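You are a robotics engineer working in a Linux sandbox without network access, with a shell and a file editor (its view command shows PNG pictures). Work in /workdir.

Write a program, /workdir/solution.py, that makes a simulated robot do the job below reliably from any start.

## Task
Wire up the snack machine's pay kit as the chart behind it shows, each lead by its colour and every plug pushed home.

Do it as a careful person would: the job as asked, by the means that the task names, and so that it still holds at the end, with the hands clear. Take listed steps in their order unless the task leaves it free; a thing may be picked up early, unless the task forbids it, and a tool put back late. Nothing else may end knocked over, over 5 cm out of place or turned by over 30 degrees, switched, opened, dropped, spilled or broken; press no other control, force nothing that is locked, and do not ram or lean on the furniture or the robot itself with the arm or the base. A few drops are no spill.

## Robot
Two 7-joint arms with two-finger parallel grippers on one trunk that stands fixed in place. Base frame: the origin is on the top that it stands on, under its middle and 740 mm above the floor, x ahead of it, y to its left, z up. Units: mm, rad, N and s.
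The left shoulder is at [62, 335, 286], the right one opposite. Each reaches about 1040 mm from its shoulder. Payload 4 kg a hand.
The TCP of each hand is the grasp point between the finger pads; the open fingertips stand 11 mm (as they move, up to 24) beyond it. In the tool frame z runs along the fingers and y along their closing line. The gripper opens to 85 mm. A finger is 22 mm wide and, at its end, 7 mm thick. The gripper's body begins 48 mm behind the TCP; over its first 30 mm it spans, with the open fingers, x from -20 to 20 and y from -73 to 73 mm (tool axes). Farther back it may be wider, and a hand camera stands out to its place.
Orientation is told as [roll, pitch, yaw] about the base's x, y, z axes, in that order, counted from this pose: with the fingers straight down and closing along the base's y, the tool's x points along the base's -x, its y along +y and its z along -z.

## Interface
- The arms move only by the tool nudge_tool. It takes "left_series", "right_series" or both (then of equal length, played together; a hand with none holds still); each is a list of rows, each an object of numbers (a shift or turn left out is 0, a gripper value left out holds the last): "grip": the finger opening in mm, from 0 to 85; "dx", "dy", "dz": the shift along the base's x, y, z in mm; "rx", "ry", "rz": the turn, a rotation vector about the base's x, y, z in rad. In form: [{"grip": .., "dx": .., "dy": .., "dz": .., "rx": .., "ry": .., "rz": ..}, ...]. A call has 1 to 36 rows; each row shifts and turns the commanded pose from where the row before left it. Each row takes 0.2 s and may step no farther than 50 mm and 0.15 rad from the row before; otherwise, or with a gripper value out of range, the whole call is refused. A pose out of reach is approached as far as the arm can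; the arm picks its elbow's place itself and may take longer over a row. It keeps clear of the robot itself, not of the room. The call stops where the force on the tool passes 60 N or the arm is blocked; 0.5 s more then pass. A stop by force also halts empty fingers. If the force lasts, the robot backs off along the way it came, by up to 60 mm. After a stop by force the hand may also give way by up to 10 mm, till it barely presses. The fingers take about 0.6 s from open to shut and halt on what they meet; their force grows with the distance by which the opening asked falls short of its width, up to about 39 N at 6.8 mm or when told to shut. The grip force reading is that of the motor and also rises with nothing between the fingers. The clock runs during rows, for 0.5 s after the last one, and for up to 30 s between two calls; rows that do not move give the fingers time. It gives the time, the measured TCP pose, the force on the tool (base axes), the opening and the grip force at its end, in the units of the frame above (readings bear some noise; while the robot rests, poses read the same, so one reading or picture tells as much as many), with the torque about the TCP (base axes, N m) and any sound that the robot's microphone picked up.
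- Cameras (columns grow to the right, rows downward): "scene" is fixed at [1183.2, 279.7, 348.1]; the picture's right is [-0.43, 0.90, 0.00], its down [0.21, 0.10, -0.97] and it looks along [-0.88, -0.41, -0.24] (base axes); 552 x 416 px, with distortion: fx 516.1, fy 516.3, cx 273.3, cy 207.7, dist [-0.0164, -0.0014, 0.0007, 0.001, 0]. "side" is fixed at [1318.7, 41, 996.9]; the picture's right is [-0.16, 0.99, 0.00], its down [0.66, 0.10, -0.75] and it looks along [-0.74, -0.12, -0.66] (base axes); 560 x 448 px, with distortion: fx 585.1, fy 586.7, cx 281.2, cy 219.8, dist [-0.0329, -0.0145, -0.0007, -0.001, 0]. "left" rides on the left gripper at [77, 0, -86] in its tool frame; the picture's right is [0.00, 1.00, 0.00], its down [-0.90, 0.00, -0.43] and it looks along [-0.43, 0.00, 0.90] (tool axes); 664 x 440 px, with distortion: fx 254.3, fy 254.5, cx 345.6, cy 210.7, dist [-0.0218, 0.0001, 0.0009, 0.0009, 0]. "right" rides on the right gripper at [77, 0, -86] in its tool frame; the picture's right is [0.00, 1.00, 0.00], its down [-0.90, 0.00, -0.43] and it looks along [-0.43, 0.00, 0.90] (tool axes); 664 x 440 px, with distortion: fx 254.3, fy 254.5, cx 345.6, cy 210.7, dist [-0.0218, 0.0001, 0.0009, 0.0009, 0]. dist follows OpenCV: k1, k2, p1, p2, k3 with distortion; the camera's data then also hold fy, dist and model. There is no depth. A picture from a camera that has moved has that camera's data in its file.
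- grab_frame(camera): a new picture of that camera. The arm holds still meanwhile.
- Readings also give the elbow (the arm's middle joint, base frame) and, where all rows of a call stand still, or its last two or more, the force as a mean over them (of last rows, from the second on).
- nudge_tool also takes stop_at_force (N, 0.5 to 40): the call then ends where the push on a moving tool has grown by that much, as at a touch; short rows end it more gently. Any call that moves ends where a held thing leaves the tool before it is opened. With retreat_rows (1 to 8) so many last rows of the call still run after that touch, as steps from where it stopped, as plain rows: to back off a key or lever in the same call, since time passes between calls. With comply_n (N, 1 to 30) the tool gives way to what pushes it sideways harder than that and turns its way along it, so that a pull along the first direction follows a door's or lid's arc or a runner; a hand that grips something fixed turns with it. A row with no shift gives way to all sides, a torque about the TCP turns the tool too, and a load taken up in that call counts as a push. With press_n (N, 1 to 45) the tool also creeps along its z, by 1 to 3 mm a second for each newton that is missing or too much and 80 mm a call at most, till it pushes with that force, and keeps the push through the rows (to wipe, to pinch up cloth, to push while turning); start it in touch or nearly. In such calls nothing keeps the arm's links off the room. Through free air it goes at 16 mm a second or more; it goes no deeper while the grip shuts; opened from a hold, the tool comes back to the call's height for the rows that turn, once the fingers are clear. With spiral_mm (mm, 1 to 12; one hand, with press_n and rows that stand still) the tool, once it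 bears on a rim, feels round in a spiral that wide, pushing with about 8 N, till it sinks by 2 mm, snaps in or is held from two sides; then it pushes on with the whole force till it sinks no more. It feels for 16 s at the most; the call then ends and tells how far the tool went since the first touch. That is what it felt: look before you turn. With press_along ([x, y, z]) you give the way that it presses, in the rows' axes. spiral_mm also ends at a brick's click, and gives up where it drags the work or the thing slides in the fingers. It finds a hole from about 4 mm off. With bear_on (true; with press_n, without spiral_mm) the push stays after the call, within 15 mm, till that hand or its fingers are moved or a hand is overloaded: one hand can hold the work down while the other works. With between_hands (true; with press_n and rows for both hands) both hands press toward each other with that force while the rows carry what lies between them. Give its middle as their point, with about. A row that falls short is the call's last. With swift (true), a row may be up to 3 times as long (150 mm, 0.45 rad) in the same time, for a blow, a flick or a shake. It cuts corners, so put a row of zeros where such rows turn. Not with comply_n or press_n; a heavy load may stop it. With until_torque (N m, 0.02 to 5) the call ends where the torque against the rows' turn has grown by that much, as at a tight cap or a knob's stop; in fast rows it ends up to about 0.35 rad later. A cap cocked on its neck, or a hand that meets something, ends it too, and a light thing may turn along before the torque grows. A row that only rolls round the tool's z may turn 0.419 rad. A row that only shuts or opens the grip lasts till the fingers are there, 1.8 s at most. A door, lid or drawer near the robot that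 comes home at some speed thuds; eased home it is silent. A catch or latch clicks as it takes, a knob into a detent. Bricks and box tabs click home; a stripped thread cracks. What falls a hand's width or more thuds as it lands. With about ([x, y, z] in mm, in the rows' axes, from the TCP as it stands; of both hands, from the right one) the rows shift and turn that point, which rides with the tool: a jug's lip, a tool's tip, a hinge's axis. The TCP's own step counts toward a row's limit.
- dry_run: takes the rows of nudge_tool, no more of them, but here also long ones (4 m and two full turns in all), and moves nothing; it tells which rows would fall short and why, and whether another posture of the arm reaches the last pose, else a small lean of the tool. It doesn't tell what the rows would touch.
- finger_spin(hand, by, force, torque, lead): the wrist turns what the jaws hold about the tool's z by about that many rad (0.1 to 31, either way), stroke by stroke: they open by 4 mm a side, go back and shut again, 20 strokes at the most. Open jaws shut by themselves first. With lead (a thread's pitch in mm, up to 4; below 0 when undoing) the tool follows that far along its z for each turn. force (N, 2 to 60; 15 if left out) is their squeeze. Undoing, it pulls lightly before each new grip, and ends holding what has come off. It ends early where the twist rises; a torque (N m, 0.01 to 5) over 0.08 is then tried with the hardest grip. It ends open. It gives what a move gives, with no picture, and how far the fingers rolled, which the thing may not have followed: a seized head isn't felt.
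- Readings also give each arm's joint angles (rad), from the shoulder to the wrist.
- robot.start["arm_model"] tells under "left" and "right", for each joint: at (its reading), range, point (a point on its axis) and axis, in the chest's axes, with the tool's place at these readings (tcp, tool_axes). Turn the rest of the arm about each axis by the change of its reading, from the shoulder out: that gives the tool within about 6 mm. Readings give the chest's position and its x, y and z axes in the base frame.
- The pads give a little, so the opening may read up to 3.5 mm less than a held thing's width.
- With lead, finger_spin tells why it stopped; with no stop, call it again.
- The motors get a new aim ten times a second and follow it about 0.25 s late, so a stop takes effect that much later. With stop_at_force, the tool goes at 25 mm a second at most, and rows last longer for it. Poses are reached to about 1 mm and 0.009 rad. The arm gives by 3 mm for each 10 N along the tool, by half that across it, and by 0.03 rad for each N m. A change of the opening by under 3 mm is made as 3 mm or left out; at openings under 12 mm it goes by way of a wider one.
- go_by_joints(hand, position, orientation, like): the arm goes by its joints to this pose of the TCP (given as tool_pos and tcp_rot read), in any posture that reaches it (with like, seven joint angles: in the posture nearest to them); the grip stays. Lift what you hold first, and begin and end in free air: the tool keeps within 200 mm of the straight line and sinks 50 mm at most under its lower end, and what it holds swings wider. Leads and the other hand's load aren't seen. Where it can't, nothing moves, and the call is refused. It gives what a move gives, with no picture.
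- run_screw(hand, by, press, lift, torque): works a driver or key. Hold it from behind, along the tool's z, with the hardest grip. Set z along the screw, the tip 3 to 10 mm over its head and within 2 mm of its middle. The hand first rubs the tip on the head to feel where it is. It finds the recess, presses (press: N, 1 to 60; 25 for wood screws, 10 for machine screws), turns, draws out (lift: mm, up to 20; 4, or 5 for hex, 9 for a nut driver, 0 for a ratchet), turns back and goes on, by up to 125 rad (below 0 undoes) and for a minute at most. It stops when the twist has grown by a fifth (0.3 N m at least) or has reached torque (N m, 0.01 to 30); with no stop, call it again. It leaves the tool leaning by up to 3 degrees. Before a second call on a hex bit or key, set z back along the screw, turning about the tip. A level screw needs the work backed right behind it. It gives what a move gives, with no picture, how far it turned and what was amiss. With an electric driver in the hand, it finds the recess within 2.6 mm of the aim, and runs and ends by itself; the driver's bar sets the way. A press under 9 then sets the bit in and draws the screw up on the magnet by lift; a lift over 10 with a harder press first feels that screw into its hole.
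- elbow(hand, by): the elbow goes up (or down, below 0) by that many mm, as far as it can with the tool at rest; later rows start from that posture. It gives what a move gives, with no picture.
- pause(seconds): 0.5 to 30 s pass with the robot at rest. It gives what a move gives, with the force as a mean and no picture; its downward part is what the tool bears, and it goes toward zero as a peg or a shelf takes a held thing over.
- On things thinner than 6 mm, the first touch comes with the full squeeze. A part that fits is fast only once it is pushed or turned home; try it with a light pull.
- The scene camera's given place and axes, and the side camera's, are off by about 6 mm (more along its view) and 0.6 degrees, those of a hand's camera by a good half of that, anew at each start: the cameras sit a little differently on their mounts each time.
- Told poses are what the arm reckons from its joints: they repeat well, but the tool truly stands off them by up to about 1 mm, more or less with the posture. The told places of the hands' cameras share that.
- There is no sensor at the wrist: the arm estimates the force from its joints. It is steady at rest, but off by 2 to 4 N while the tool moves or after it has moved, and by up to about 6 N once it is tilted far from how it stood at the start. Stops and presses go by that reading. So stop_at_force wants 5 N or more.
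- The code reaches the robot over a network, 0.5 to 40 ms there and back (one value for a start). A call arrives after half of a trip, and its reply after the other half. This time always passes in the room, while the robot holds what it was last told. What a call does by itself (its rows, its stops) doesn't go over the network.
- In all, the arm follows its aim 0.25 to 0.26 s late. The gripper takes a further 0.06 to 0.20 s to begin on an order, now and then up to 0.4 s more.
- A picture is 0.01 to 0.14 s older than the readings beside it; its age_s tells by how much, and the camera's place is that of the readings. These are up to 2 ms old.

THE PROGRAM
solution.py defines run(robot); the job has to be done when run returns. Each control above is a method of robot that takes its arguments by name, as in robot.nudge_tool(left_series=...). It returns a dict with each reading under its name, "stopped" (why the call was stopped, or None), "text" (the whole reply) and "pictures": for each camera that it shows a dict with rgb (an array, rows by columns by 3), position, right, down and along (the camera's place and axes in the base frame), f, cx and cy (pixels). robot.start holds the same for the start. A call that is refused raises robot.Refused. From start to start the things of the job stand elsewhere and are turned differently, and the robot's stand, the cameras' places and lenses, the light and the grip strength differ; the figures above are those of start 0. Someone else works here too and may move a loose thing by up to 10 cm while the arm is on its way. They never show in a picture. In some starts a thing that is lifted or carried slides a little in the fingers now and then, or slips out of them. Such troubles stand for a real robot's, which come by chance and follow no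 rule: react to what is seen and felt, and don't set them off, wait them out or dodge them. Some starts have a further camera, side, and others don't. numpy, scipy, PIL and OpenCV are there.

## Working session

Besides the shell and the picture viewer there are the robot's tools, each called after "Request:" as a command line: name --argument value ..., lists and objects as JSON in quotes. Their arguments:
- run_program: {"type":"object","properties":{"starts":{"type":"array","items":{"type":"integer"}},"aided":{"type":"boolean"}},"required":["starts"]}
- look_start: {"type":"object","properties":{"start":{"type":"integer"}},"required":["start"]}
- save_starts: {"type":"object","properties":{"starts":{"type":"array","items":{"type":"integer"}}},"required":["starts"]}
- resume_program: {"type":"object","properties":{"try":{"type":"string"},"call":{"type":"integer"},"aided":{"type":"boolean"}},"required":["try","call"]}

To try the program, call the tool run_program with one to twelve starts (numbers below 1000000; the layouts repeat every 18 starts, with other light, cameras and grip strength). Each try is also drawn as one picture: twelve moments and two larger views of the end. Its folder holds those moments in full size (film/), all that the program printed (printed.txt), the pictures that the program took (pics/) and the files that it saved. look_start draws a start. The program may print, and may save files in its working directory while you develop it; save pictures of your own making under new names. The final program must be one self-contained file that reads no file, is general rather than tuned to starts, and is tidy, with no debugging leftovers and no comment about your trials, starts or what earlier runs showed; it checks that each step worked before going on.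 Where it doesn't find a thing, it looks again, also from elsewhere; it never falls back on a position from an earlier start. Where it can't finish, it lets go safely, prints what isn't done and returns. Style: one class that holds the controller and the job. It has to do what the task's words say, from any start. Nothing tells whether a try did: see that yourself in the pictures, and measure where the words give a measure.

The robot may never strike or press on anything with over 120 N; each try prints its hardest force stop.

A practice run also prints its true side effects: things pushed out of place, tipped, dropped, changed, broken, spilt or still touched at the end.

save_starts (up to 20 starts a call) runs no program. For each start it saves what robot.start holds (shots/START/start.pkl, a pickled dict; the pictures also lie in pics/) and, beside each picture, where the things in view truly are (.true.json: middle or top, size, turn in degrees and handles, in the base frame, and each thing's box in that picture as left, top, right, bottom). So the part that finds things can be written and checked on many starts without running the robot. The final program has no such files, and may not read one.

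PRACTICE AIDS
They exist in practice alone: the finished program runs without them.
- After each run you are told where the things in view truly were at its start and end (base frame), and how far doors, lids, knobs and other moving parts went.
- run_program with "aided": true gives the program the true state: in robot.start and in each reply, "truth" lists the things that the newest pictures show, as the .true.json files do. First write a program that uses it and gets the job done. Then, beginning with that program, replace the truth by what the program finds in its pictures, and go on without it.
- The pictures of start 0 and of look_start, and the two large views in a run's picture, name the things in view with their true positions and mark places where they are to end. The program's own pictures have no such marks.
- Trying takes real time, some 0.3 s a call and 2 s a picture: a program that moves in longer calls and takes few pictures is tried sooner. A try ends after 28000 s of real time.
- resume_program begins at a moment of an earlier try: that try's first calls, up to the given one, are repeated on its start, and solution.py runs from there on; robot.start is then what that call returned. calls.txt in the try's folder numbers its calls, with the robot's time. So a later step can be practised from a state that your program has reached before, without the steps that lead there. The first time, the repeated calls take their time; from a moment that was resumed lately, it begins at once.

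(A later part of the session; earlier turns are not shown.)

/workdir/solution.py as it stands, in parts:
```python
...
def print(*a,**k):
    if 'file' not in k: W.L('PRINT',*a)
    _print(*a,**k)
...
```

```bash
cd /workdir && sed -n 790,1130p core.py
```

```text
        def contrast(rows, width):
            pixels = project(picture, place(tool, points - rows[:, None]))
            return edge_contrast(darkness, pixels, np.repeat(normals, 12, 0), width)
        shift, _ = climb(lambda rows: contrast(rows, 2).mean(1), np.zeros(3), [12] * 3, rounds=2, steps=17)
        shift, _ = climb(lambda rows: contrast(rows, 1).mean(1), shift, [1.5] * 3)
        return shift, (contrast(shift[None], 1) > 25).mean()

    def calibrate(self, hand):
        """Measures the place of the hand's camera while it sees its fingers against the bare table."""
        side = 1 if hand == "left" else -1
        for x, y, turn in ((130, -110, 1.3), (60, -130, 0.9), (200, -160, 1.5), (0, -200, 0)):
            picture = self.look_at_kit(hand, side * x, y, turn=side * turn, distance=210, tilt=0)
            if picture is not None:
                shift, clear = self.fit_camera(hand, picture)
                if clear > 0.9:
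                    self.camera_shift[hand] += shift
                    return
        raise RuntimeError(f"the {hand} camera does not see its fingers clearly")

    def find_leads(self, pictures):
        """Points on the lead of each colour. Near a socket that holds it, a lead arches over the table."""
        leads = {}
        for colour in COLOURS:
            spots = place(self.kit, lattice(np.arange(-450, 450, 2), np.arange(-380, 0, 2), [CABLE_Z]))
            for socket in self.seated.intersection(self.sockets_for(colour)):
                way = np.linalg.norm((spots - self.home(socket)[:3, 3])[:, :2], axis=1)
                spots[:, 2] = np.maximum(spots[:, 2], np.interp(way, [45, 160], [SOCKET_Z, CABLE_Z]))
            views = [sample(picture["rgb"], project(picture, spots.reshape(450, -1, 3))) for picture in pictures]
            leads[colour] = spots[coloured(np.nan_to_num(views), colour, LEAD_PURITY[colour]).any(0).ravel()]
        return leads

    def find_plugs(self, picture, colours=COLOURS):
        """Loose plugs in a picture, with their colour, pose and the quality of the sighting."""
        xs, ys = np.arange(-480, 480, 1.5), np.arange(-420, 60, 1.5)
        spots = place(self.kit, lattice(xs, ys, [PLUG_Z])).reshape(len(xs), len(ys), 3)
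        view = np.nan_to_num(sample(picture["rgb"], project(picture, spots)))
        plugs = []
        for colour in colours:
            taken = [project(picture, self.home(i)[:3, 3]) for i in self.seated.intersection(self.sockets_for(colour))]
            depth = cv2.distanceTransform(coloured(view, colour).astype(np.uint8), cv2.DIST_L2, 5) * 1.5
            count, labels = cv2.connectedComponents((depth > 5.5).astype(np.uint8))
            image = tint(picture["rgb"], colour)
            for blob in (labels == label for label in range(1, count)):
                centre = np.average(spots[blob], 0, depth[blob] - 5)
                sight = picture["position"] - centre
                distance = np.linalg.norm(sight)
                hidden = self.kit_distance(centre + np.linspace(0, 0.8, 60)[:, None] * sight).min() < 0
                seated = any(np.linalg.norm(project(picture, centre) - pixel) < 25 * picture["f"] / distance
                             for pixel in taken)
                if hidden or seated or not 6 < blob.sum() < 700:
                    continue
                fits = [fit_plug(picture, image, lying, [*centre[:2], yaw], [3, 3, 0.15], rounds=1)
                        for yaw in np.linspace(-np.pi, np.pi, 16, endpoint=False)]
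                fits.sort(key=lambda fit: -fit[1])
                plug = max((sighting(picture, image, found, [2, 2, 0.15]) for found, _ in fits[:3]),
                           key=lambda plug: plug["quality"])
                if plug["quality"] > 0.6:
                    veiled = behind_hand(picture, place(plug["pose"], PLUG_HALF * lattice(*[(-1, 1)] * 3)))
                    plugs.append(dict(plug, colour=colour, quality=plug["quality"] - distance / 2000 - 0.4 * veiled))
        return plugs

    def trace_cable(self, plug):
        """Poses, like those of a plug, every 20 mm along the first part of its cable."""
        lead, boot_end = self.leads[plug["colour"]][::2], BOOT[1][0]
        x, y, _ = place(np.linalg.inv(plug["pose"]), lead).T
        points = np.r_[place(plug["pose"], [[0, boot_end, 0]]), lead[(y < boot_end) | (np.hypot(x, y) > 70)]][:, :2]
        steps = cdist(points, points)
        distance, previous = dijkstra(np.where(steps < 35, steps ** 1.5, 0), indices=0, return_predecessors=True)
        path = [np.where(np.isfinite(distance), distance, 0).argmax()]
        while path[-1] != 0:
            path.append(previous[path[-1]])
        path = points[path[::-1]]
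        along = np.r_[0, np.cumsum(np.linalg.norm(np.diff(path, axis=0), axis=1))]
        x, y = (np.interp(np.arange(10, min(along[-1] - 30, 230), 10), along, values) for values in path.T)
        return frame(x[1:-1], y[1:-1], PLUG_Z, np.arctan2(x[2:] - x[:-2], y[:-2] - y[2:]))[::2]

    def sockets_for(self, colour):
        return [i for i, socket in enumerate(self.sockets) if socket["colour"] == colour]

    def pair_up(self, sightings):
        """The best sightings of loose plugs, each with its socket and the pose of its lead's other end."""
        loose = []
        for colour in COLOURS:
            sockets, plugs = self.sockets_for(colour), []
            free = [socket for socket in sockets if socket not in self.seated]
            for plug in sorted(sightings, key=lambda plug: -plug["quality"]):
                if plug["colour"] == colour and all(apart(plug["pose"], other["pose"]) > 22 for other in plugs):
                    plugs.append(plug)
            plugs = plugs[:len(free)]
            ways = [apart(plug["pose"], self.home(i)) ** 2 for plug in plugs for i in free]
            pairs = zip(*linear_sum_assignment(np.reshape(ways, (len(plugs), len(free)))))
            taken = {free[j]: plugs[i] for i, j in pairs}
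            for socket, other in (sockets, sockets[::-1]):
                if socket in taken:
                    partner = taken[other]["pose"] if other in taken else self.home(other)
                    loose.append(dict(taken[socket], socket=socket, partner=partner))
        return loose

    def survey(self, anew=False):
        """Looks over the table, from more places if need be, till every loose plug has been seen well."""
        views = [("right", -170, -70, 0), ("right", 170, -70, 0), ("right", 0, -200, 0), ("left", 250, -100, 0.3),
                 ("right", -300, -60, 0.6), ("right", 0, -40, -0.7), ("right", -300, -220, 0), ("right", 250, -220, 0)]
        pictures, sightings = [], []
        for i in self.random.permutation(len(views)) if anew else range(len(views)):
            hand, x, y, turn = views[i]
            picture = self.look_at_kit(hand, x, y, turn=turn)
            if picture is not None:
                pictures.append(picture)
                sightings += self.find_plugs(picture)
                well_seen = sum(plug["quality"] > 0.47 for plug in self.pair_up(sightings))
                if well_seen + len(self.seated) == len(self.sockets):
                    break
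        if not pictures:
            raise RuntimeError("no hand can look at the table")
        self.loose, self.leads = self.pair_up(sightings), self.find_leads(pictures)

    def sight_seated(self, picture):
        """For each plug seen in its socket: how well it is seen, and how far it stands out from the row of them."""
        fits = {}
        for i in self.plugged:
            (_, gap), quality = fit_plug(picture, tint(picture["rgb"], self.sockets[i]["colour"]),
                                         lambda rows: self.home(i) @ frame(rows[:, 0], -rows[:, 1]), [0, 1], [3, 4])
            if quality > 0.6:
                fits[i] = self.sockets[i]["x"], gap, quality
        if not fits:
            return {}
        offset, slope = trend(*np.transpose(list(fits.values()))[:2], 90)
        return {i: (quality, (gap - offset - slope * x) * (len(fits) > 3)) for i, (x, gap, quality) in fits.items()}

    def check_seated(self):
        """Looks at the sockets from close by and notes which hold a plug, and which of these plugs stand out."""
        sightings, self.heard["pop"] = {}, 0
        for hand, x in (("right", -130), ("right", 130), ("left", 250), ("right", -280), ("right", 0)):
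            if all(sightings.get(i, (0, 0))[0] > 0.75 for i in self.plugged):
                break
            picture = self.look_at_kit(hand, x, -15, SOCKET_Z, distance=230, tilt=10)
            for i, seen in self.sight_seated(picture).items() if picture is not None else []:
                sightings[i] = max(sightings.get(i, seen), seen)
        self.seated = set(sightings)
        self.proud = {i for i, (_, gap) in sightings.items() if gap > 1.3}

    # ------------------------------------------------------------------ planning

    def reach_plugs(self, hand, plugs, grips, like, *offsets):
        """Merits and entry postures for each plug pose with each grip; the way out passes the offsets."""
        stages = [(plugs[:, None] @ frame(*offset) @ grasp_pose(*grips.T)).reshape(-1, 4, 4)
                  for offset in ((0, 0, 0),) + offsets]
        merit, joints = self.reach(hand, stages, like=like)
        return merit.reshape(len(plugs), -1), joints.reshape(len(plugs), -1, 7)

    def reach_table(self, hand, plugs, grips, like=np.nan):
        return self.reach_plugs(hand, plugs, grips, like, np.divide(LIFT, 2), LIFT)

    def reach_socket(self, hand, socket, like=np.nan):
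        home, back = self.home(socket), -standoff(PLUGGING_GRIPS[:, 0])
        merit, joints = self.reach_plugs(hand, home[None], PLUGGING_GRIPS, like, (0, back, 0), (0, back - 4, 22))
        return merit[0], joints[0]

    def settle_room(self):
        for room in ROOMS:
            self.least_room = room
            if all(any(np.isfinite(self.reach_socket(hand, socket)[0]).any() for hand in HANDS)
                   for socket in range(len(self.sockets))):
                break

    def other_plugs(self, plug):
        poses = [other["pose"] for other in self.loose if other is not plug] + [self.home(i) for i in self.seated]
        return np.array(poses + [frame()])

    def meets_plug(self, tools, plugs):
        """Whether fingers that come down to these tool poses meet a plug at any of those poses."""
        balls = place(plugs, [[0, -20, 0], [0, -7, 0], [0, 7, 0]]).reshape(-1, 3)
        return np.any([self.ball_gap(*self.hand_balls(frame(z=rise) @ tools, NARROW), balls, 10) < 0
                       for rise in np.linspace(0, LIFT[2], 5)], 0)

    def reach_loose(self, hand, plug, grips, like=np.nan):
        merit, joints = self.reach_table(hand, plug["pose"][None], grips, like)
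        blocked = self.meets_plug(plug["pose"] @ grasp_pose(*grips.T), self.other_plugs(plug))
        return np.where(blocked, -np.inf, merit[0]), joints[0]

    def carry_cost(self, hand, above, entries):
        """How much carries between these postures drag a lead about. Worst is to turn its plug the long way round."""
        bearings = np.unwrap(yaw_of(self.forward(hand, np.linspace(above, entries, 9))[0]), axis=0)
        return straying(above[..., 2], entries[..., 2]) + 80 * (np.abs(bearings[-1] - bearings[0]) > 3.3)

    def lie(self, plug, pose=None):
        """How the plug's lead lies, now or with the plug carried to the pose: the part that moves with the plug,
        the plug's body, its rank in a pile, and the places of both ends along the boxes, also with the plug home."""
        socket = self.sockets[plug["socket"]]
        pose, carried = (plug["pose"], self.carried[plug["socket"]]) if pose is None else (pose, np.inf)
        (x, partner), (y, _) = relative(self.kit, np.array([pose, plug["partner"]]))[:, :2, 3].T
        return {"colour": plug["colour"], "lead": lead_curve(pose, plug["partner"], socket["length"])[:85],
                "body": place(pose, [[0, 8, 0], [0, -15, 0]])[:, :2], "layer": (carried, -y),
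                "ends": (x, partner), "homeward": (socket["x"], partner)}

    def harm_done(self, plug, poses):
        """For each pose that the plug may be carried to, how much that hinders each loose plug."""
        before, others = self.lie(plug), [self.lie(other) for other in self.loose]
        return np.array([[hindrance(before, after, other) for other in others]
                         for after in (self.lie(plug, pose) for pose in poses)]).reshape(-1, len(others))

    def harm_suffered(self, plug, poses):
        """For each pose of the plug, how much it is hindered by each loose plug's going home."""
        moves = [(self.lie(other), self.lie(other, self.home(other["socket"]))) for other in self.loose]
        return np.array([[hindrance(*move, lie) for move in moves]
                         for lie in (self.lie(plug, pose) for pose in poses)]).reshape(-1, len(moves))

    def harms(self):
        """How much the going home of each loose plug (rows) hinders each other one (columns)."""
        return np.concatenate([self.harm_done(plug, [self.home(plug["socket"])]) for plug in self.loose])

    def passes(self, plug, poses):
        """For each pose, past how many other plugs, loose or home, the plug would be carried."""
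        now, then = relative(self.kit, plug["pose"])[0, 3], relative(self.kit, poses)[:, 0, 3, None]
        others = relative(self.kit, self.other_plugs(plug))[:-1, 0, 3]
        return ((now < others) != (then < others)).sum(1)

    def crowding(self, plug, poses, room):
        """By how much the poses lack the given room from other leads and from the arches before the sockets."""
        arches = [place(self.home(i), lattice([-6, 6], np.arange(-120, 0, 10), [0])) for i in self.seated]
        points = np.concatenate([foreign(self.leads, plug["colour"])[::2]] + arches)
        return np.maximum(0, room - cdist(poses[:, :2, 3], points[:, :2]).min(1))

    def spots_for(self, socket):
        """Spots on the table, and the merit of the way from each straight into the socket."""
        if "spots" not in self.sockets[socket]:
            spots = self.kit @ frame(*lattice(*SPOTS).T, PLUG_Z)
            onward = np.full(len(spots), -np.inf)
            for hand in HANDS:
                grips = PLUGGING_GRIPS[np.isfinite(self.reach_socket(hand, socket)[0])]
                if len(grips):
                    onward = np.maximum(onward, self.reach_table(hand, spots, grips[[0, -1]])[0].max(1))
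            self.sockets[socket]["spots"] = spots, onward
        return self.sockets[socket]["spots"]

    def plan_direct(self, plug):
        """Plans that take the plug from where it lies into its socket."""
        plans = []
        for hand in HANDS:
            _, entries = self.reach_socket(hand, plug["socket"])
            take, above = self.reach_loose(hand, plug, PLUGGING_GRIPS, entries[:, 2])
            put, entries = self.reach_socket(hand, plug["socket"], above[:, 2])
            merit = np.minimum(take, put) - self.carry_cost(hand, above, entries)
            merit -= 0.3 * np.abs(PLUGGING_GRIPS[:, 0] - 17) + 10 * (hand == "left")
            plans += [{"act": self.plug_in, "merit": merit[i], "hand": hand, "grip": PLUGGING_GRIPS[i],
                       "above": above[i], "entry": entries[i]} for i in np.flatnonzero(np.isfinite(merit))]
        return plans

    def plan_by_table(self, plug, aside=False):
        """Plans that lay the plug on a clear spot: one nearer to going into its socket, or out of the leads' way."""
        socket = self.sockets[plug["socket"]]
        spots, onward = self.spots_for(plug["socket"])
        good = np.isfinite(onward)
        rest = apart(np.r_[spots, [plug["pose"]]][:, None], spots[good]).min(1, initial=1000)
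        cost = np.where(good, -2 * np.minimum(onward, 20), 60 + rest[:-1] / 2)
        cost += apart(spots, self.home(plug["socket"])) / 10
        way, span = apart(spots, plug["pose"]), apart(spots, plug["partner"])
        crooked = abs(yaw_of(relative(self.kit, plug["pose"]))) > 0.45
        clear = ((apart(spots[:, None], self.other_plugs(plug)).min(1) > 50) & (way > 12) & (way < 260)
                 & (span < max(socket["length"] - 150, apart(plug["pose"], plug["partner"])))
                 & (aside | crooked | good | (rest[:-1] < rest[-1] - 60)))
        if not clear.any():
            return []
        used = sum(apart(spots, spot) < 1 for spot in socket["used"])
        spots, cost = spots[clear], (cost + way / 10 + 30 * used)[clear]
        # A plug that is laid beyond its lead's other end twists the lead.
        side = np.sign(socket["x"] - self.sockets[plug["socket"] ^ 1]["x"])
        harm = self.harm_done(plug, spots).sum(1) + (side * (spots - plug["partner"])[:, :3, 3] @ self.kit[:3, 0] < 50)
        if aside:
            harms = self.harms()
            column = np.array([other is plug for other in self.loose])
            harm += order_costs(np.where(column, self.harm_suffered(plug, spots)[..., None], harms)).min(1)
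            harm += self.passes(plug, spots)
            cost += np.maximum(0, relative(self.kit, spots)[:, 1, 3] + 90)
            cost[harm >= order_costs(harms).min() - 0.3] = np.inf
        cost += (150 if aside else 60) * harm
        cost += 2.5 * self.crowding(plug, spots, 35) + 15 * self.crowding(plug, spots, 25)
        few = [i for i in np.argsort(cost)[:70] if np.isfinite(cost[i])]
        plans = []
        for hand in HANDS if few else ():
            take, above = self.reach_loose(hand, plug, MOVING_GRIPS)
            take = np.minimum(take, 20) - np.abs(MOVING_GRIPS - [5, 0, 4, 3]) @ [0.5, 0.1, 1, 0]
            take -= 25 * (MOVING_GRIPS[:, 1] % 180 != 0) + 5 * (hand == "left")
            leaders = {tuple(MOVING_GRIPS[i, :2]): i for i in np.argsort(take) if np.isfinite(take[i])}
            best = sorted(leaders.values(), key=lambda i: -take[i])[:4]
            if best:
                put, entries = self.reach_table(hand, spots[few], MOVING_GRIPS[best], above[best, 2])
                merit = take[best] + np.minimum(put, 15) - cost[few, None] - self.carry_cost(hand, above[best], entries)
                plans += [{"act": self.relocate, "merit": merit[i, j], "hand": hand, "grip": MOVING_GRIPS[best[j]],
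                           "above": above[best[j]], "entry": entries[i, j], "spot": spots[few[i]], "harm": harm[few[i]]}
                          for i, j in np.argwhere(np.isfinite(merit))]
        return plans

    def plan_pull(self, plug):
        """Plans that draw a plug which the fingers cannot get at out into the open by its cable."""
        holds = self.trace_cable(plug)
        if not len(holds):
            return []
        at, bearing, way = lattice(range(len(holds)), np.radians(np.arange(-75, 76, 25)), [50, 80, 120]).T
        at = at.astype(int)
        pulls = -way[:, None] * (holds[at] @ frame(yaw=bearing))[:, :3, 1]
        # The cable is stiff: a plug near the fingers keeps its place to them, one farther off trails behind.
        slack = holds[at, :3, 3] - plug["pose"][:3, 3]
        length = np.linalg.norm(slack, axis=1, keepdims=True)
        trailed = slack * (pulls * slack).sum(1, keepdims=True) / length ** 2
        ends = frame(*(trailed + (pulls - trailed) * np.clip(1.3 - length / 200, 0.2, 1)).T) @ plug["pose"]
        cost = apart(ends, self.kit @ frame(y=-130)) / 2 + way / 5 + length[:, 0] / 10
        cost += 3 * self.crowding(plug, ends, 38) + 4 * self.crowding(plug, holds, 30)[at]
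        cost += 2 * np.maximum(0, 50 - apart(ends[:, None], self.other_plugs(plug)).min(1))
        cost += 20 * self.harm_suffered(plug, ends).sum(1) + 3 * np.maximum(0, relative(self.kit, ends)[:, 1, 3] + 60)
        cost[place(np.linalg.inv(self.kit), holds[at, :3, 3] + pulls)[:, 1] < -300] = np.inf
        cost = cost[:, None] + np.abs(CABLE_GRIPS[:, 0]) / 3 + 20 * (CABLE_GRIPS[:, 1] % 180 != 0)
        tools = holds[:, None] @ grasp_pose(*CABLE_GRIPS.T)
        cost[self.meets_plug(tools, np.r_[self.other_plugs(plug), [plug["pose"]]])[at]] = np.inf
        plans = []
        for hand in HANDS:
            worth = np.minimum(self.reach_table(hand, holds, CABLE_GRIPS)[0][at], 15) - cost
            i, grip = np.unravel_index(np.argsort(-worth, axis=None)[:min(150, np.isfinite(worth).sum())], worth.shape)
            if len(i):
                start = tools[at[i], grip]
                drawn = frame(*pulls[i].T) @ start
                stages = [frame(*LIFT) @ drawn, drawn, (drawn + start) / 2, start, frame(*LIFT) @ start]
                merit, above = self.reach(hand, stages)
                merit = np.minimum(merit, 15) - cost[i, grip]
                plans += [{"act": self.pull, "merit": merit[j], "hand": hand, "above": above[j], "tool": start[j],
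                           "pull": pulls[i[j]]} for j in np.flatnonzero(np.isfinite(merit))]
        return plans

    def best_of(self, plug, plans):
        """The best plan for which a free way is found. After failures, chance has a say."""
        doubt = 4 * self.failures[plug["socket"]]
        for plan in sorted(plans, key=lambda plan: doubt * self.random.normal() - plan["merit"])[:4]:
            if "grip" in plan:
                hand, held = plan["hand"], np.linalg.inv(grasp_pose(*plan["grip"]))
                plan["way"] = self.route(hand, plan["above"], plan["entry"], PARKS[OTHER[hand]], 2 * PLUG_HALF[0], held)
            if plan.get("way", True):
                return dict(plan, plug=plug)
        return None

    def plan_onward(self, plug):
```

```bash
cd /workdir && sed -n 1130,1470p core.py
```

```text
    def plan_onward(self, plug):
        """The plan that does the most to get this plug home. Only a poor spot on the table has to vie with a pull."""
        first = self.plan_pull if covered(plug, self.leads) else self.remedies.get(plug["socket"], self.plan_direct)
        plans = []
        for planner in dict.fromkeys([first, self.plan_direct, self.plan_by_table, self.plan_pull]):
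            plan = self.best_of(plug, planner(plug))
            if plan is not None:
                if plans:
                    plan.update(merit=plan["merit"] - 25, harm=0.6)
                plans.append(dict(plan, last_resort=first == self.plan_pull))
                if planner != self.plan_by_table or plan["merit"] > -40:
                    break
        return max(plans, key=lambda plan: plan["merit"], default=None)

    def choose(self):
        """The next move. Outer sockets go first, but no lead is laid over a plug that is still to be taken."""
        if not self.loose:
            return None
        self.loose.sort(key=lambda plug: (self.failures[plug["socket"]] // 3, -abs(self.sockets[plug["socket"]]["x"])))
        harms = self.harms()
        for plug, harm in zip(self.loose, harms.sum(1)):
            plan = self.plan_onward(plug) if harm < 0.25 else None
            if plan is not None and plan.get("harm", 0) < 0.5:
                return plan
        asides = [self.best_of(plug, self.plan_by_table(plug, aside=True)) for plug in self.loose
                  if not covered(plug, self.leads) and self.failures[plug["socket"]] < 3]
        if any(asides):
            plan = max(filter(None, asides), key=lambda plan: plan["merit"])
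            self.failures[plan["plug"]["socket"]] += 1
            return plan
        plans = [(cost + plan.get("harm", 0) + self.failures[plug["socket"]] / 6, plan)
                 for plug, cost in zip(self.loose, order_costs(harms)) if (plan := self.plan_onward(plug))]
        return min(plans, key=lambda entry: entry[0], default=(0, None))[1]

    # ------------------------------------------------------------------ handling

    def plug_in_hand(self, hand, picture, colour):
        """How far the held plug is off its noted pose, across and along it; it must not have slid far."""
        pose = self.tool(hand) @ self.held
        offset, quality = fit_plug(picture, tint(picture["rgb"], colour),
                                   lambda rows: pose @ frame(rows[:, 0], rows[:, 1], pitch=rows[:, 2]),
                                   np.zeros(3), [1, 3, 0.1])
        if quality < 0.55 or abs(offset[1]) > 3.5 or abs(offset[2]) > 0.17:
            raise RuntimeError(f"the {colour} plug does not sit right in the fingers")
        return offset[:2]

    def approach(self, hand, joints):
        self.take_turn(hand)
        self.grip(hand, NARROW)
        self.travel(hand, joints)

    def close_on(self, hand, goal, widths, opening=0):
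        """Lowers the tool to the goal and shuts the fingers on something whose width lies in the given range."""
        self.make_room(hand, goal)
        self.move(hand, frame(z=30) @ goal, stop_at_force=12)
        self.move(hand, goal, within=0.5, stop_at_force=10)
        self.nudge(hand, [{"grip": opening}, {}])
        if not widths[0] < self.opening(hand) < widths[1]:
            raise RuntimeError(f"the fingers closed to {self.opening(hand)} mm, not on what they were meant to")

    def flatten(self, hand):
        """Presses a lightly held plug onto the table, so that it turns flat between the pads, and grips it firmly."""
        self.nudge(hand, [{}] * 14, press_n=18, press_along=[0, 0, -1])
        self.nudge(hand, [{"grip": 0}, {}])
        self.nudge(hand, [{}] * 8, press_n=3, press_along=[0, 0, -1])

    def sight_again(self, plug, picture):
        """The plug as it shows in a closer picture, in which other leads may hide a part of it."""
        pose, colour = plug["pose"], plug["colour"]
        for seen in self.find_plugs(picture, [colour]):
            if apart(seen["pose"], pose) < 14 and seen["pose"][:3, 1] @ pose[:3, 1] > 0.97:
                return seen
        seen = sighting(picture, tint(picture["rgb"], colour), [*pose[:2, 3], yaw_of(pose)], [3, 3, 0.08])
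        if seen["quality"] < 0.4:
            raise RuntimeError(f"the {colour} plug is no longer where it was seen")
        return seen

    def way_up(self, hand, plug, grip, leads):
        """Shifts that lift the plug. It is first drawn back from under a lead that would ride on its tip."""
        if not lead_within(plug, leads, 10, 42, 10, 16):
            return [LIFT]
        back = plug["pose"][:3, :3] @ (0, -28, 1)
        tools = frame(*np.transpose([back, back + LIFT])) @ plug["pose"] @ grasp_pose(*grip)
        joints, reached = self.inverse(hand, tools, np.tile(self.joints(hand), (2, 1)))
        gaps, _ = self.clearance(hand, joints, self.joints(OTHER[hand]), NARROW)
        if reached.all() and gaps.min() > 3 and self.room_gap(*self.hand_balls(tools, NARROW)).min() > 1:
            return [back, LIFT]
        return None

    def pick(self, plan):
        hand, plug, grip = plan["hand"], plan["plug"], plan["grip"].copy()
        self.approach(hand, plan["above"])
        picture = self.look(hand)
        plug.update(self.sight_again(plug, picture))
        leads = self.find_leads([picture])
        self.remedies[plug["socket"]] = self.plan_pull
        way_up = self.way_up(hand, plug, grip, leads)
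        if (covered(plug, leads) or not way_up) and not plan.get("last_resort"):
            raise RuntimeError(f"another lead lies over the {plug['colour']} plug")
        # The pads stay clear of a lead that lies beside the plug.
        reach = PAD_HALF_WIDTH + 3
        if lead_within(plug, leads, -grip[2] - reach, -grip[2] + reach, NARROW / 2 + 10, NARROW / 2 + 10):
            grip[3] = max(grip[3], 5.3)
        if plan["act"] == self.plug_in and (plug["tipped"] or plug["socket"] in self.askew):
            self.close_on(hand, plug["pose"] @ grasp_pose(*grip[:3], 7), ON_PLUG, opening=15.3)
            self.flatten(hand)
        else:
            self.close_on(hand, plug["pose"] @ grasp_pose(*grip), ON_CORNERS if grip[1] % 180 else ON_PLUG)
        del self.remedies[plug["socket"]]
        # The pads square the plug, so only its place and pitch between them stay as they were.
        nominal = np.linalg.inv(grasp_pose(*grip))
        error = relative(nominal, relative(self.tool(hand), plug["pose"]))
        self.held = nominal @ frame(0, error[1, 3], error[2, 3], 0, error[2, 1])
        for shift in way_up or [LIFT]:
            self.move(hand, frame(*shift) @ self.tool(hand))

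    def expect_plug(self, hand):
        if self.opening(hand) < 12:
            raise RuntimeError("the plug slipped out of the fingers")

    def carry(self, hand, way):
        for stop in way:
            self.travel(hand, stop)
            self.expect_plug(hand)

    def hold_at(self, hand, pose, **options):
        self.move(hand, pose @ np.linalg.inv(self.held), **options)

    def let_go(self, hand):
        self.nudge(hand, [{"grip": NARROW}, {}])
        self.held = None
        self.shift(hand, LIFT)

    def lay_down(self, hand, spot):
        self.make_room(hand, spot @ np.linalg.inv(self.held))
        self.hold_at(hand, frame(z=15) @ spot, stop_at_force=15)
        self.shift(hand, [0, 0, spot[2, 3] + 0.5 - (self.tool(hand) @ self.held)[2, 3]], stop_at_force=6)
        self.let_go(hand)

    def expect_no_lead(self, picture, socket):
        """Makes sure that no other lead hangs between the held plug and its socket, where it would be pinched."""
        strip = place(self.home(socket), lattice(np.arange(-8, 9), [-PLUG_HOME_Y], np.arange(-10, 40)))
        view = np.nan_to_num(sample(picture["rgb"], project(picture, strip)[None]))
        for colour in set(COLOURS) - {self.sockets[socket]["colour"]}:
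            if coloured(view, colour).sum() > 30:
                self.remedies[socket] = self.plan_pull
                raise RuntimeError(f"the {colour} lead hangs before the socket")

    def aim(self, hand, socket, distance):
        """Sights the socket past the held plug; gives the pose that the plug will have when it is home."""
        home = self.home(socket)
        self.make_room(hand, home @ frame(y=-distance) @ np.linalg.inv(self.held))
        for _ in range(3):
            self.hold_at(hand, home @ frame(y=-distance), within=0.7)
            picture = self.look(hand)
            self.expect_no_lead(picture, socket)
            sight = self.plug_in_hand(hand, picture, self.sockets[socket]["colour"])
            offset, quality = fit_socket(picture, self.kit, self.sockets[socket], 5)
            if quality < 0.5:
                break
            aimed, home = home, self.home(socket) @ frame(*(offset - sight))
            if abs(relative(aimed, home)[0, 3]) < 2:
                break
        return home

    def press(self, hand, goal, force, idle):
        """Presses the held plug along the goal's y, turning it to the goal's bearing and easing it of side loads."""
        tool, load = self.tool(hand), (self.force(hand) - idle) @ goal[:3, :3]
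        turn = turn_between(tool @ self.held, goal) + goal[:3, 0] * DROOP * (force + load[1])
        ease = goal[:3, :3] @ ((load - np.clip(load, -3, 3)) * [0.4, 0, 0.3])
        tip = place(tool @ self.held, [[0, PLUG_HALF[1] + PLUG_TIP / 2, 0]])[0] - tool[:3, 3]
        self.nudge(hand, rows_of(ease, turn, 4) + [{}] * 6,
                   press_n=force, press_along=goal[:3, 1].tolist(), about=tip.tolist())

    def push(self, hand, goal):
        """Presses the plug in, harder by steps while it goes on, and eases off; tells whether it snapped home."""
        idle, snaps = self.force(hand), self.heard["snap"]
        for force, near in PUSHES:
            self.press(hand, goal, force, idle)
            short = -relative(goal, self.tool(hand) @ self.held)[1, 3]
            if self.heard["snap"] > snaps or not -3 < short <= near or self.opening(hand) < 12:
                break
        self.press(hand, goal, 3, idle)
        return self.heard["snap"] > snaps

    def insert(self, plan):
        """Feels for the hole with the held plug, pushes it home and lets go."""
        hand, plug, distance = plan["hand"], plan["plug"], standoff(plan["grip"][0])
        self.askew.add(plug["socket"])
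        home = self.aim(hand, plug["socket"], distance)
        for x, z in PROBES:
            self.hold_at(hand, home @ frame(x, -PLUG_TIP - 4, z), within=0.3)
            if self.push(hand, home @ frame(x, 0, z)):
                self.seated.add(plug["socket"])
                self.askew.remove(plug["socket"])
                self.plugged[plug["socket"]] = dict(plan, tool=self.tool(hand), held=self.held)
                return self.let_go(hand)
            self.expect_plug(hand)
            # Fingers that get beyond their place at home have slid along the plug.
            if relative(home, self.tool(hand) @ self.held)[1, 3] > 3:
                break
        self.hold_at(hand, home @ frame(y=-distance))
        if self.failures[plug["socket"]]:
            self.remedies[plug["socket"]] = self.plan_by_table
        raise RuntimeError(f"the {plug['colour']} plug did not go home")

    def plug_in(self, plan):
        self.pick(plan)
        self.carry(plan["hand"], plan["way"])
        self.insert(plan)

    def mend(self, plan):
        """Pushes a plug that stands out. If it does not snap home, something lies behind it, so it is put in anew."""
        hand, socket = plan["hand"], plan["plug"]["socket"]
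        self.proud.remove(socket)
        self.mends[socket] += 1
        self.approach(hand, plan["entry"])
        self.close_on(hand, plan["tool"], ON_PLUG)
        self.held = plan["held"]
        if self.push(hand, plan["tool"] @ self.held):
            return self.let_go(hand)
        self.seated.remove(socket)
        self.hold_at(hand, plan["tool"] @ self.held @ frame(y=-standoff(plan["grip"][0])))
        self.insert(plan)

    def relocate(self, plan):
        self.pick(plan)
        self.carry(plan["hand"], plan["way"])
        self.lay_down(plan["hand"], plan["spot"])
        self.sockets[plan["plug"]["socket"]]["used"].append(plan["spot"])
        self.carried[plan["plug"]["socket"]] = self.reading["time"]

    def pull(self, plan):
        hand = plan["hand"]
        self.remedies.pop(plan["plug"]["socket"], None)
        self.approach(hand, plan["above"])
        self.close_on(hand, plan["tool"], ON_CABLE)
        self.shift(hand, [0, 0, 5])
        self.shift(hand, plan["pull"], stop_at_force=6)
        self.expect_free(hand)
        self.let_go(hand)

    def put_back(self, plan):
        """Lays the held plug where it was taken from."""
        hand = plan["hand"]
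        pose = self.tool(hand) @ self.held
        if apart(pose, self.home(plan["plug"]["socket"])) < PLUG_TIP + 4:
            self.shift(hand, -(PLUG_TIP + 4) * pose[:3, 1])
        self.shift(hand, [0, 0, 20])
        self.travel(hand, plan["above"])
        self.lay_down(hand, plan["plug"]["pose"])

    def recover(self, plan):
        """Gets the hand empty and clear after a step that did not work."""
        hand = plan["hand"]
        if self.held is not None and self.opening(hand) > 12:
            try:
                return self.put_back(plan)
            except RuntimeError:
                self.shift(hand, [0, 0, PLUG_Z + 1 - (self.tool(hand) @ self.held)[2, 3]], stop_at_force=6)
        if self.tool(hand)[2, 3] < 75 or self.held is not None:
            self.let_go(hand)

    # ------------------------------------------------------------------ the job

    def prepare(self):
        """Lifts the hands, finds the kit, reads its chart and measures the cameras and the sockets."""
        for hand in HANDS:
            self.shift(hand, [0, 0, max(0, CHART_TOP + 35 - self.tool(hand)[2, 3])])
        for unrest in (0, 25, 45):
            self.unrest = unrest
            try:
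                self.read_chart(self.find_kit())
                for hand in HANDS[::-1]:
                    self.calibrate(hand)
                self.find_sockets()
                return self.settle_room()
            except RuntimeError as trouble:
                print(f"Setback: {trouble}.")
        raise RuntimeError("the kit could not be measured")

    def next_plan(self, setbacks):
        """What to do next, or None when the job is over."""
        if len(self.seated) == len(self.sockets) or self.heard["pop"] or setbacks % 3 == 2:
            self.check_seated()
        for socket in self.proud:
            if self.mends[socket] < 2:
                return dict(self.plugged[socket], act=self.mend)
        if len(self.seated) == len(self.sockets):
            return None
        self.survey(anew=setbacks > 0)
        plan = self.choose()
        if plan is None:
            raise RuntimeError("no loose plug is seen within reach")
        return plan

    def attempt(self, plan):
        try:
            plan["act"](plan)
        except RuntimeError:
            socket = plan["plug"]["socket"]
            self.failures[socket] += 1
            if self.failures[socket] % 4 == 0:
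                self.remedies[socket] = self.plan_pull
            self.recover(plan)
            raise

    def wire(self):
        setbacks = 0
        for _ in range(MOST_MOVES):
            self.unrest = 10 * min(setbacks, 3)
            try:
                plan = self.next_plan(setbacks)
                if plan is None:
                    return
                self.attempt(plan)
                setbacks = 0
            except RuntimeError as trouble:
                print(f"Setback: {trouble}.")
                setbacks += 1
                if setbacks > MOST_SETBACKS:
                    raise RuntimeError("nothing more works") from None

    def run(self):
        try:
            self.prepare()
            self.wire()
        except RuntimeError as trouble:
            print(f"Giving up: {trouble}.")
        try:
            self.park()
        except RuntimeError as trouble:
            print(f"The arms stay where they are: {trouble}.")
        missing = [name for i, name in enumerate(SOCKET_NAMES) if i not in self.seated - self.proud]
        print(f"Not done: no plug is home in {', '.join(missing)}." if missing else "All eight plugs are home.")


def run(robot):
    Wiring(robot).run()
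```

```bash
cd /workdir && cp core.py solution.py && python3 - <<'E'
import ast,re
src=open('solution.py').read()
t=ast.parse(src)
print('max line',max(map(len,src.splitlines())))
names=[n.name for n in ast.walk(t) if isinstance(n,(ast.FunctionDef,ast.ClassDef))]
consts=[x.id for n in t.body if isinstance(n,ast.Assign) for tg in n.targets for x in ast.walk(tg) if isinstance(x,ast.Name)]
imps=[a.asname or a.name for n in t.body if isinstance(n,(ast.Import,ast.ImportFrom)) for a in n.names]
for n in set(names+consts+imps):
    if len(re.findall(r'\b'+n+r'\b',src))<2: print('unused',n)
print('open(' in src, 'truth' in src)
E
```

```text
max line 120
unused __init__
False False
```

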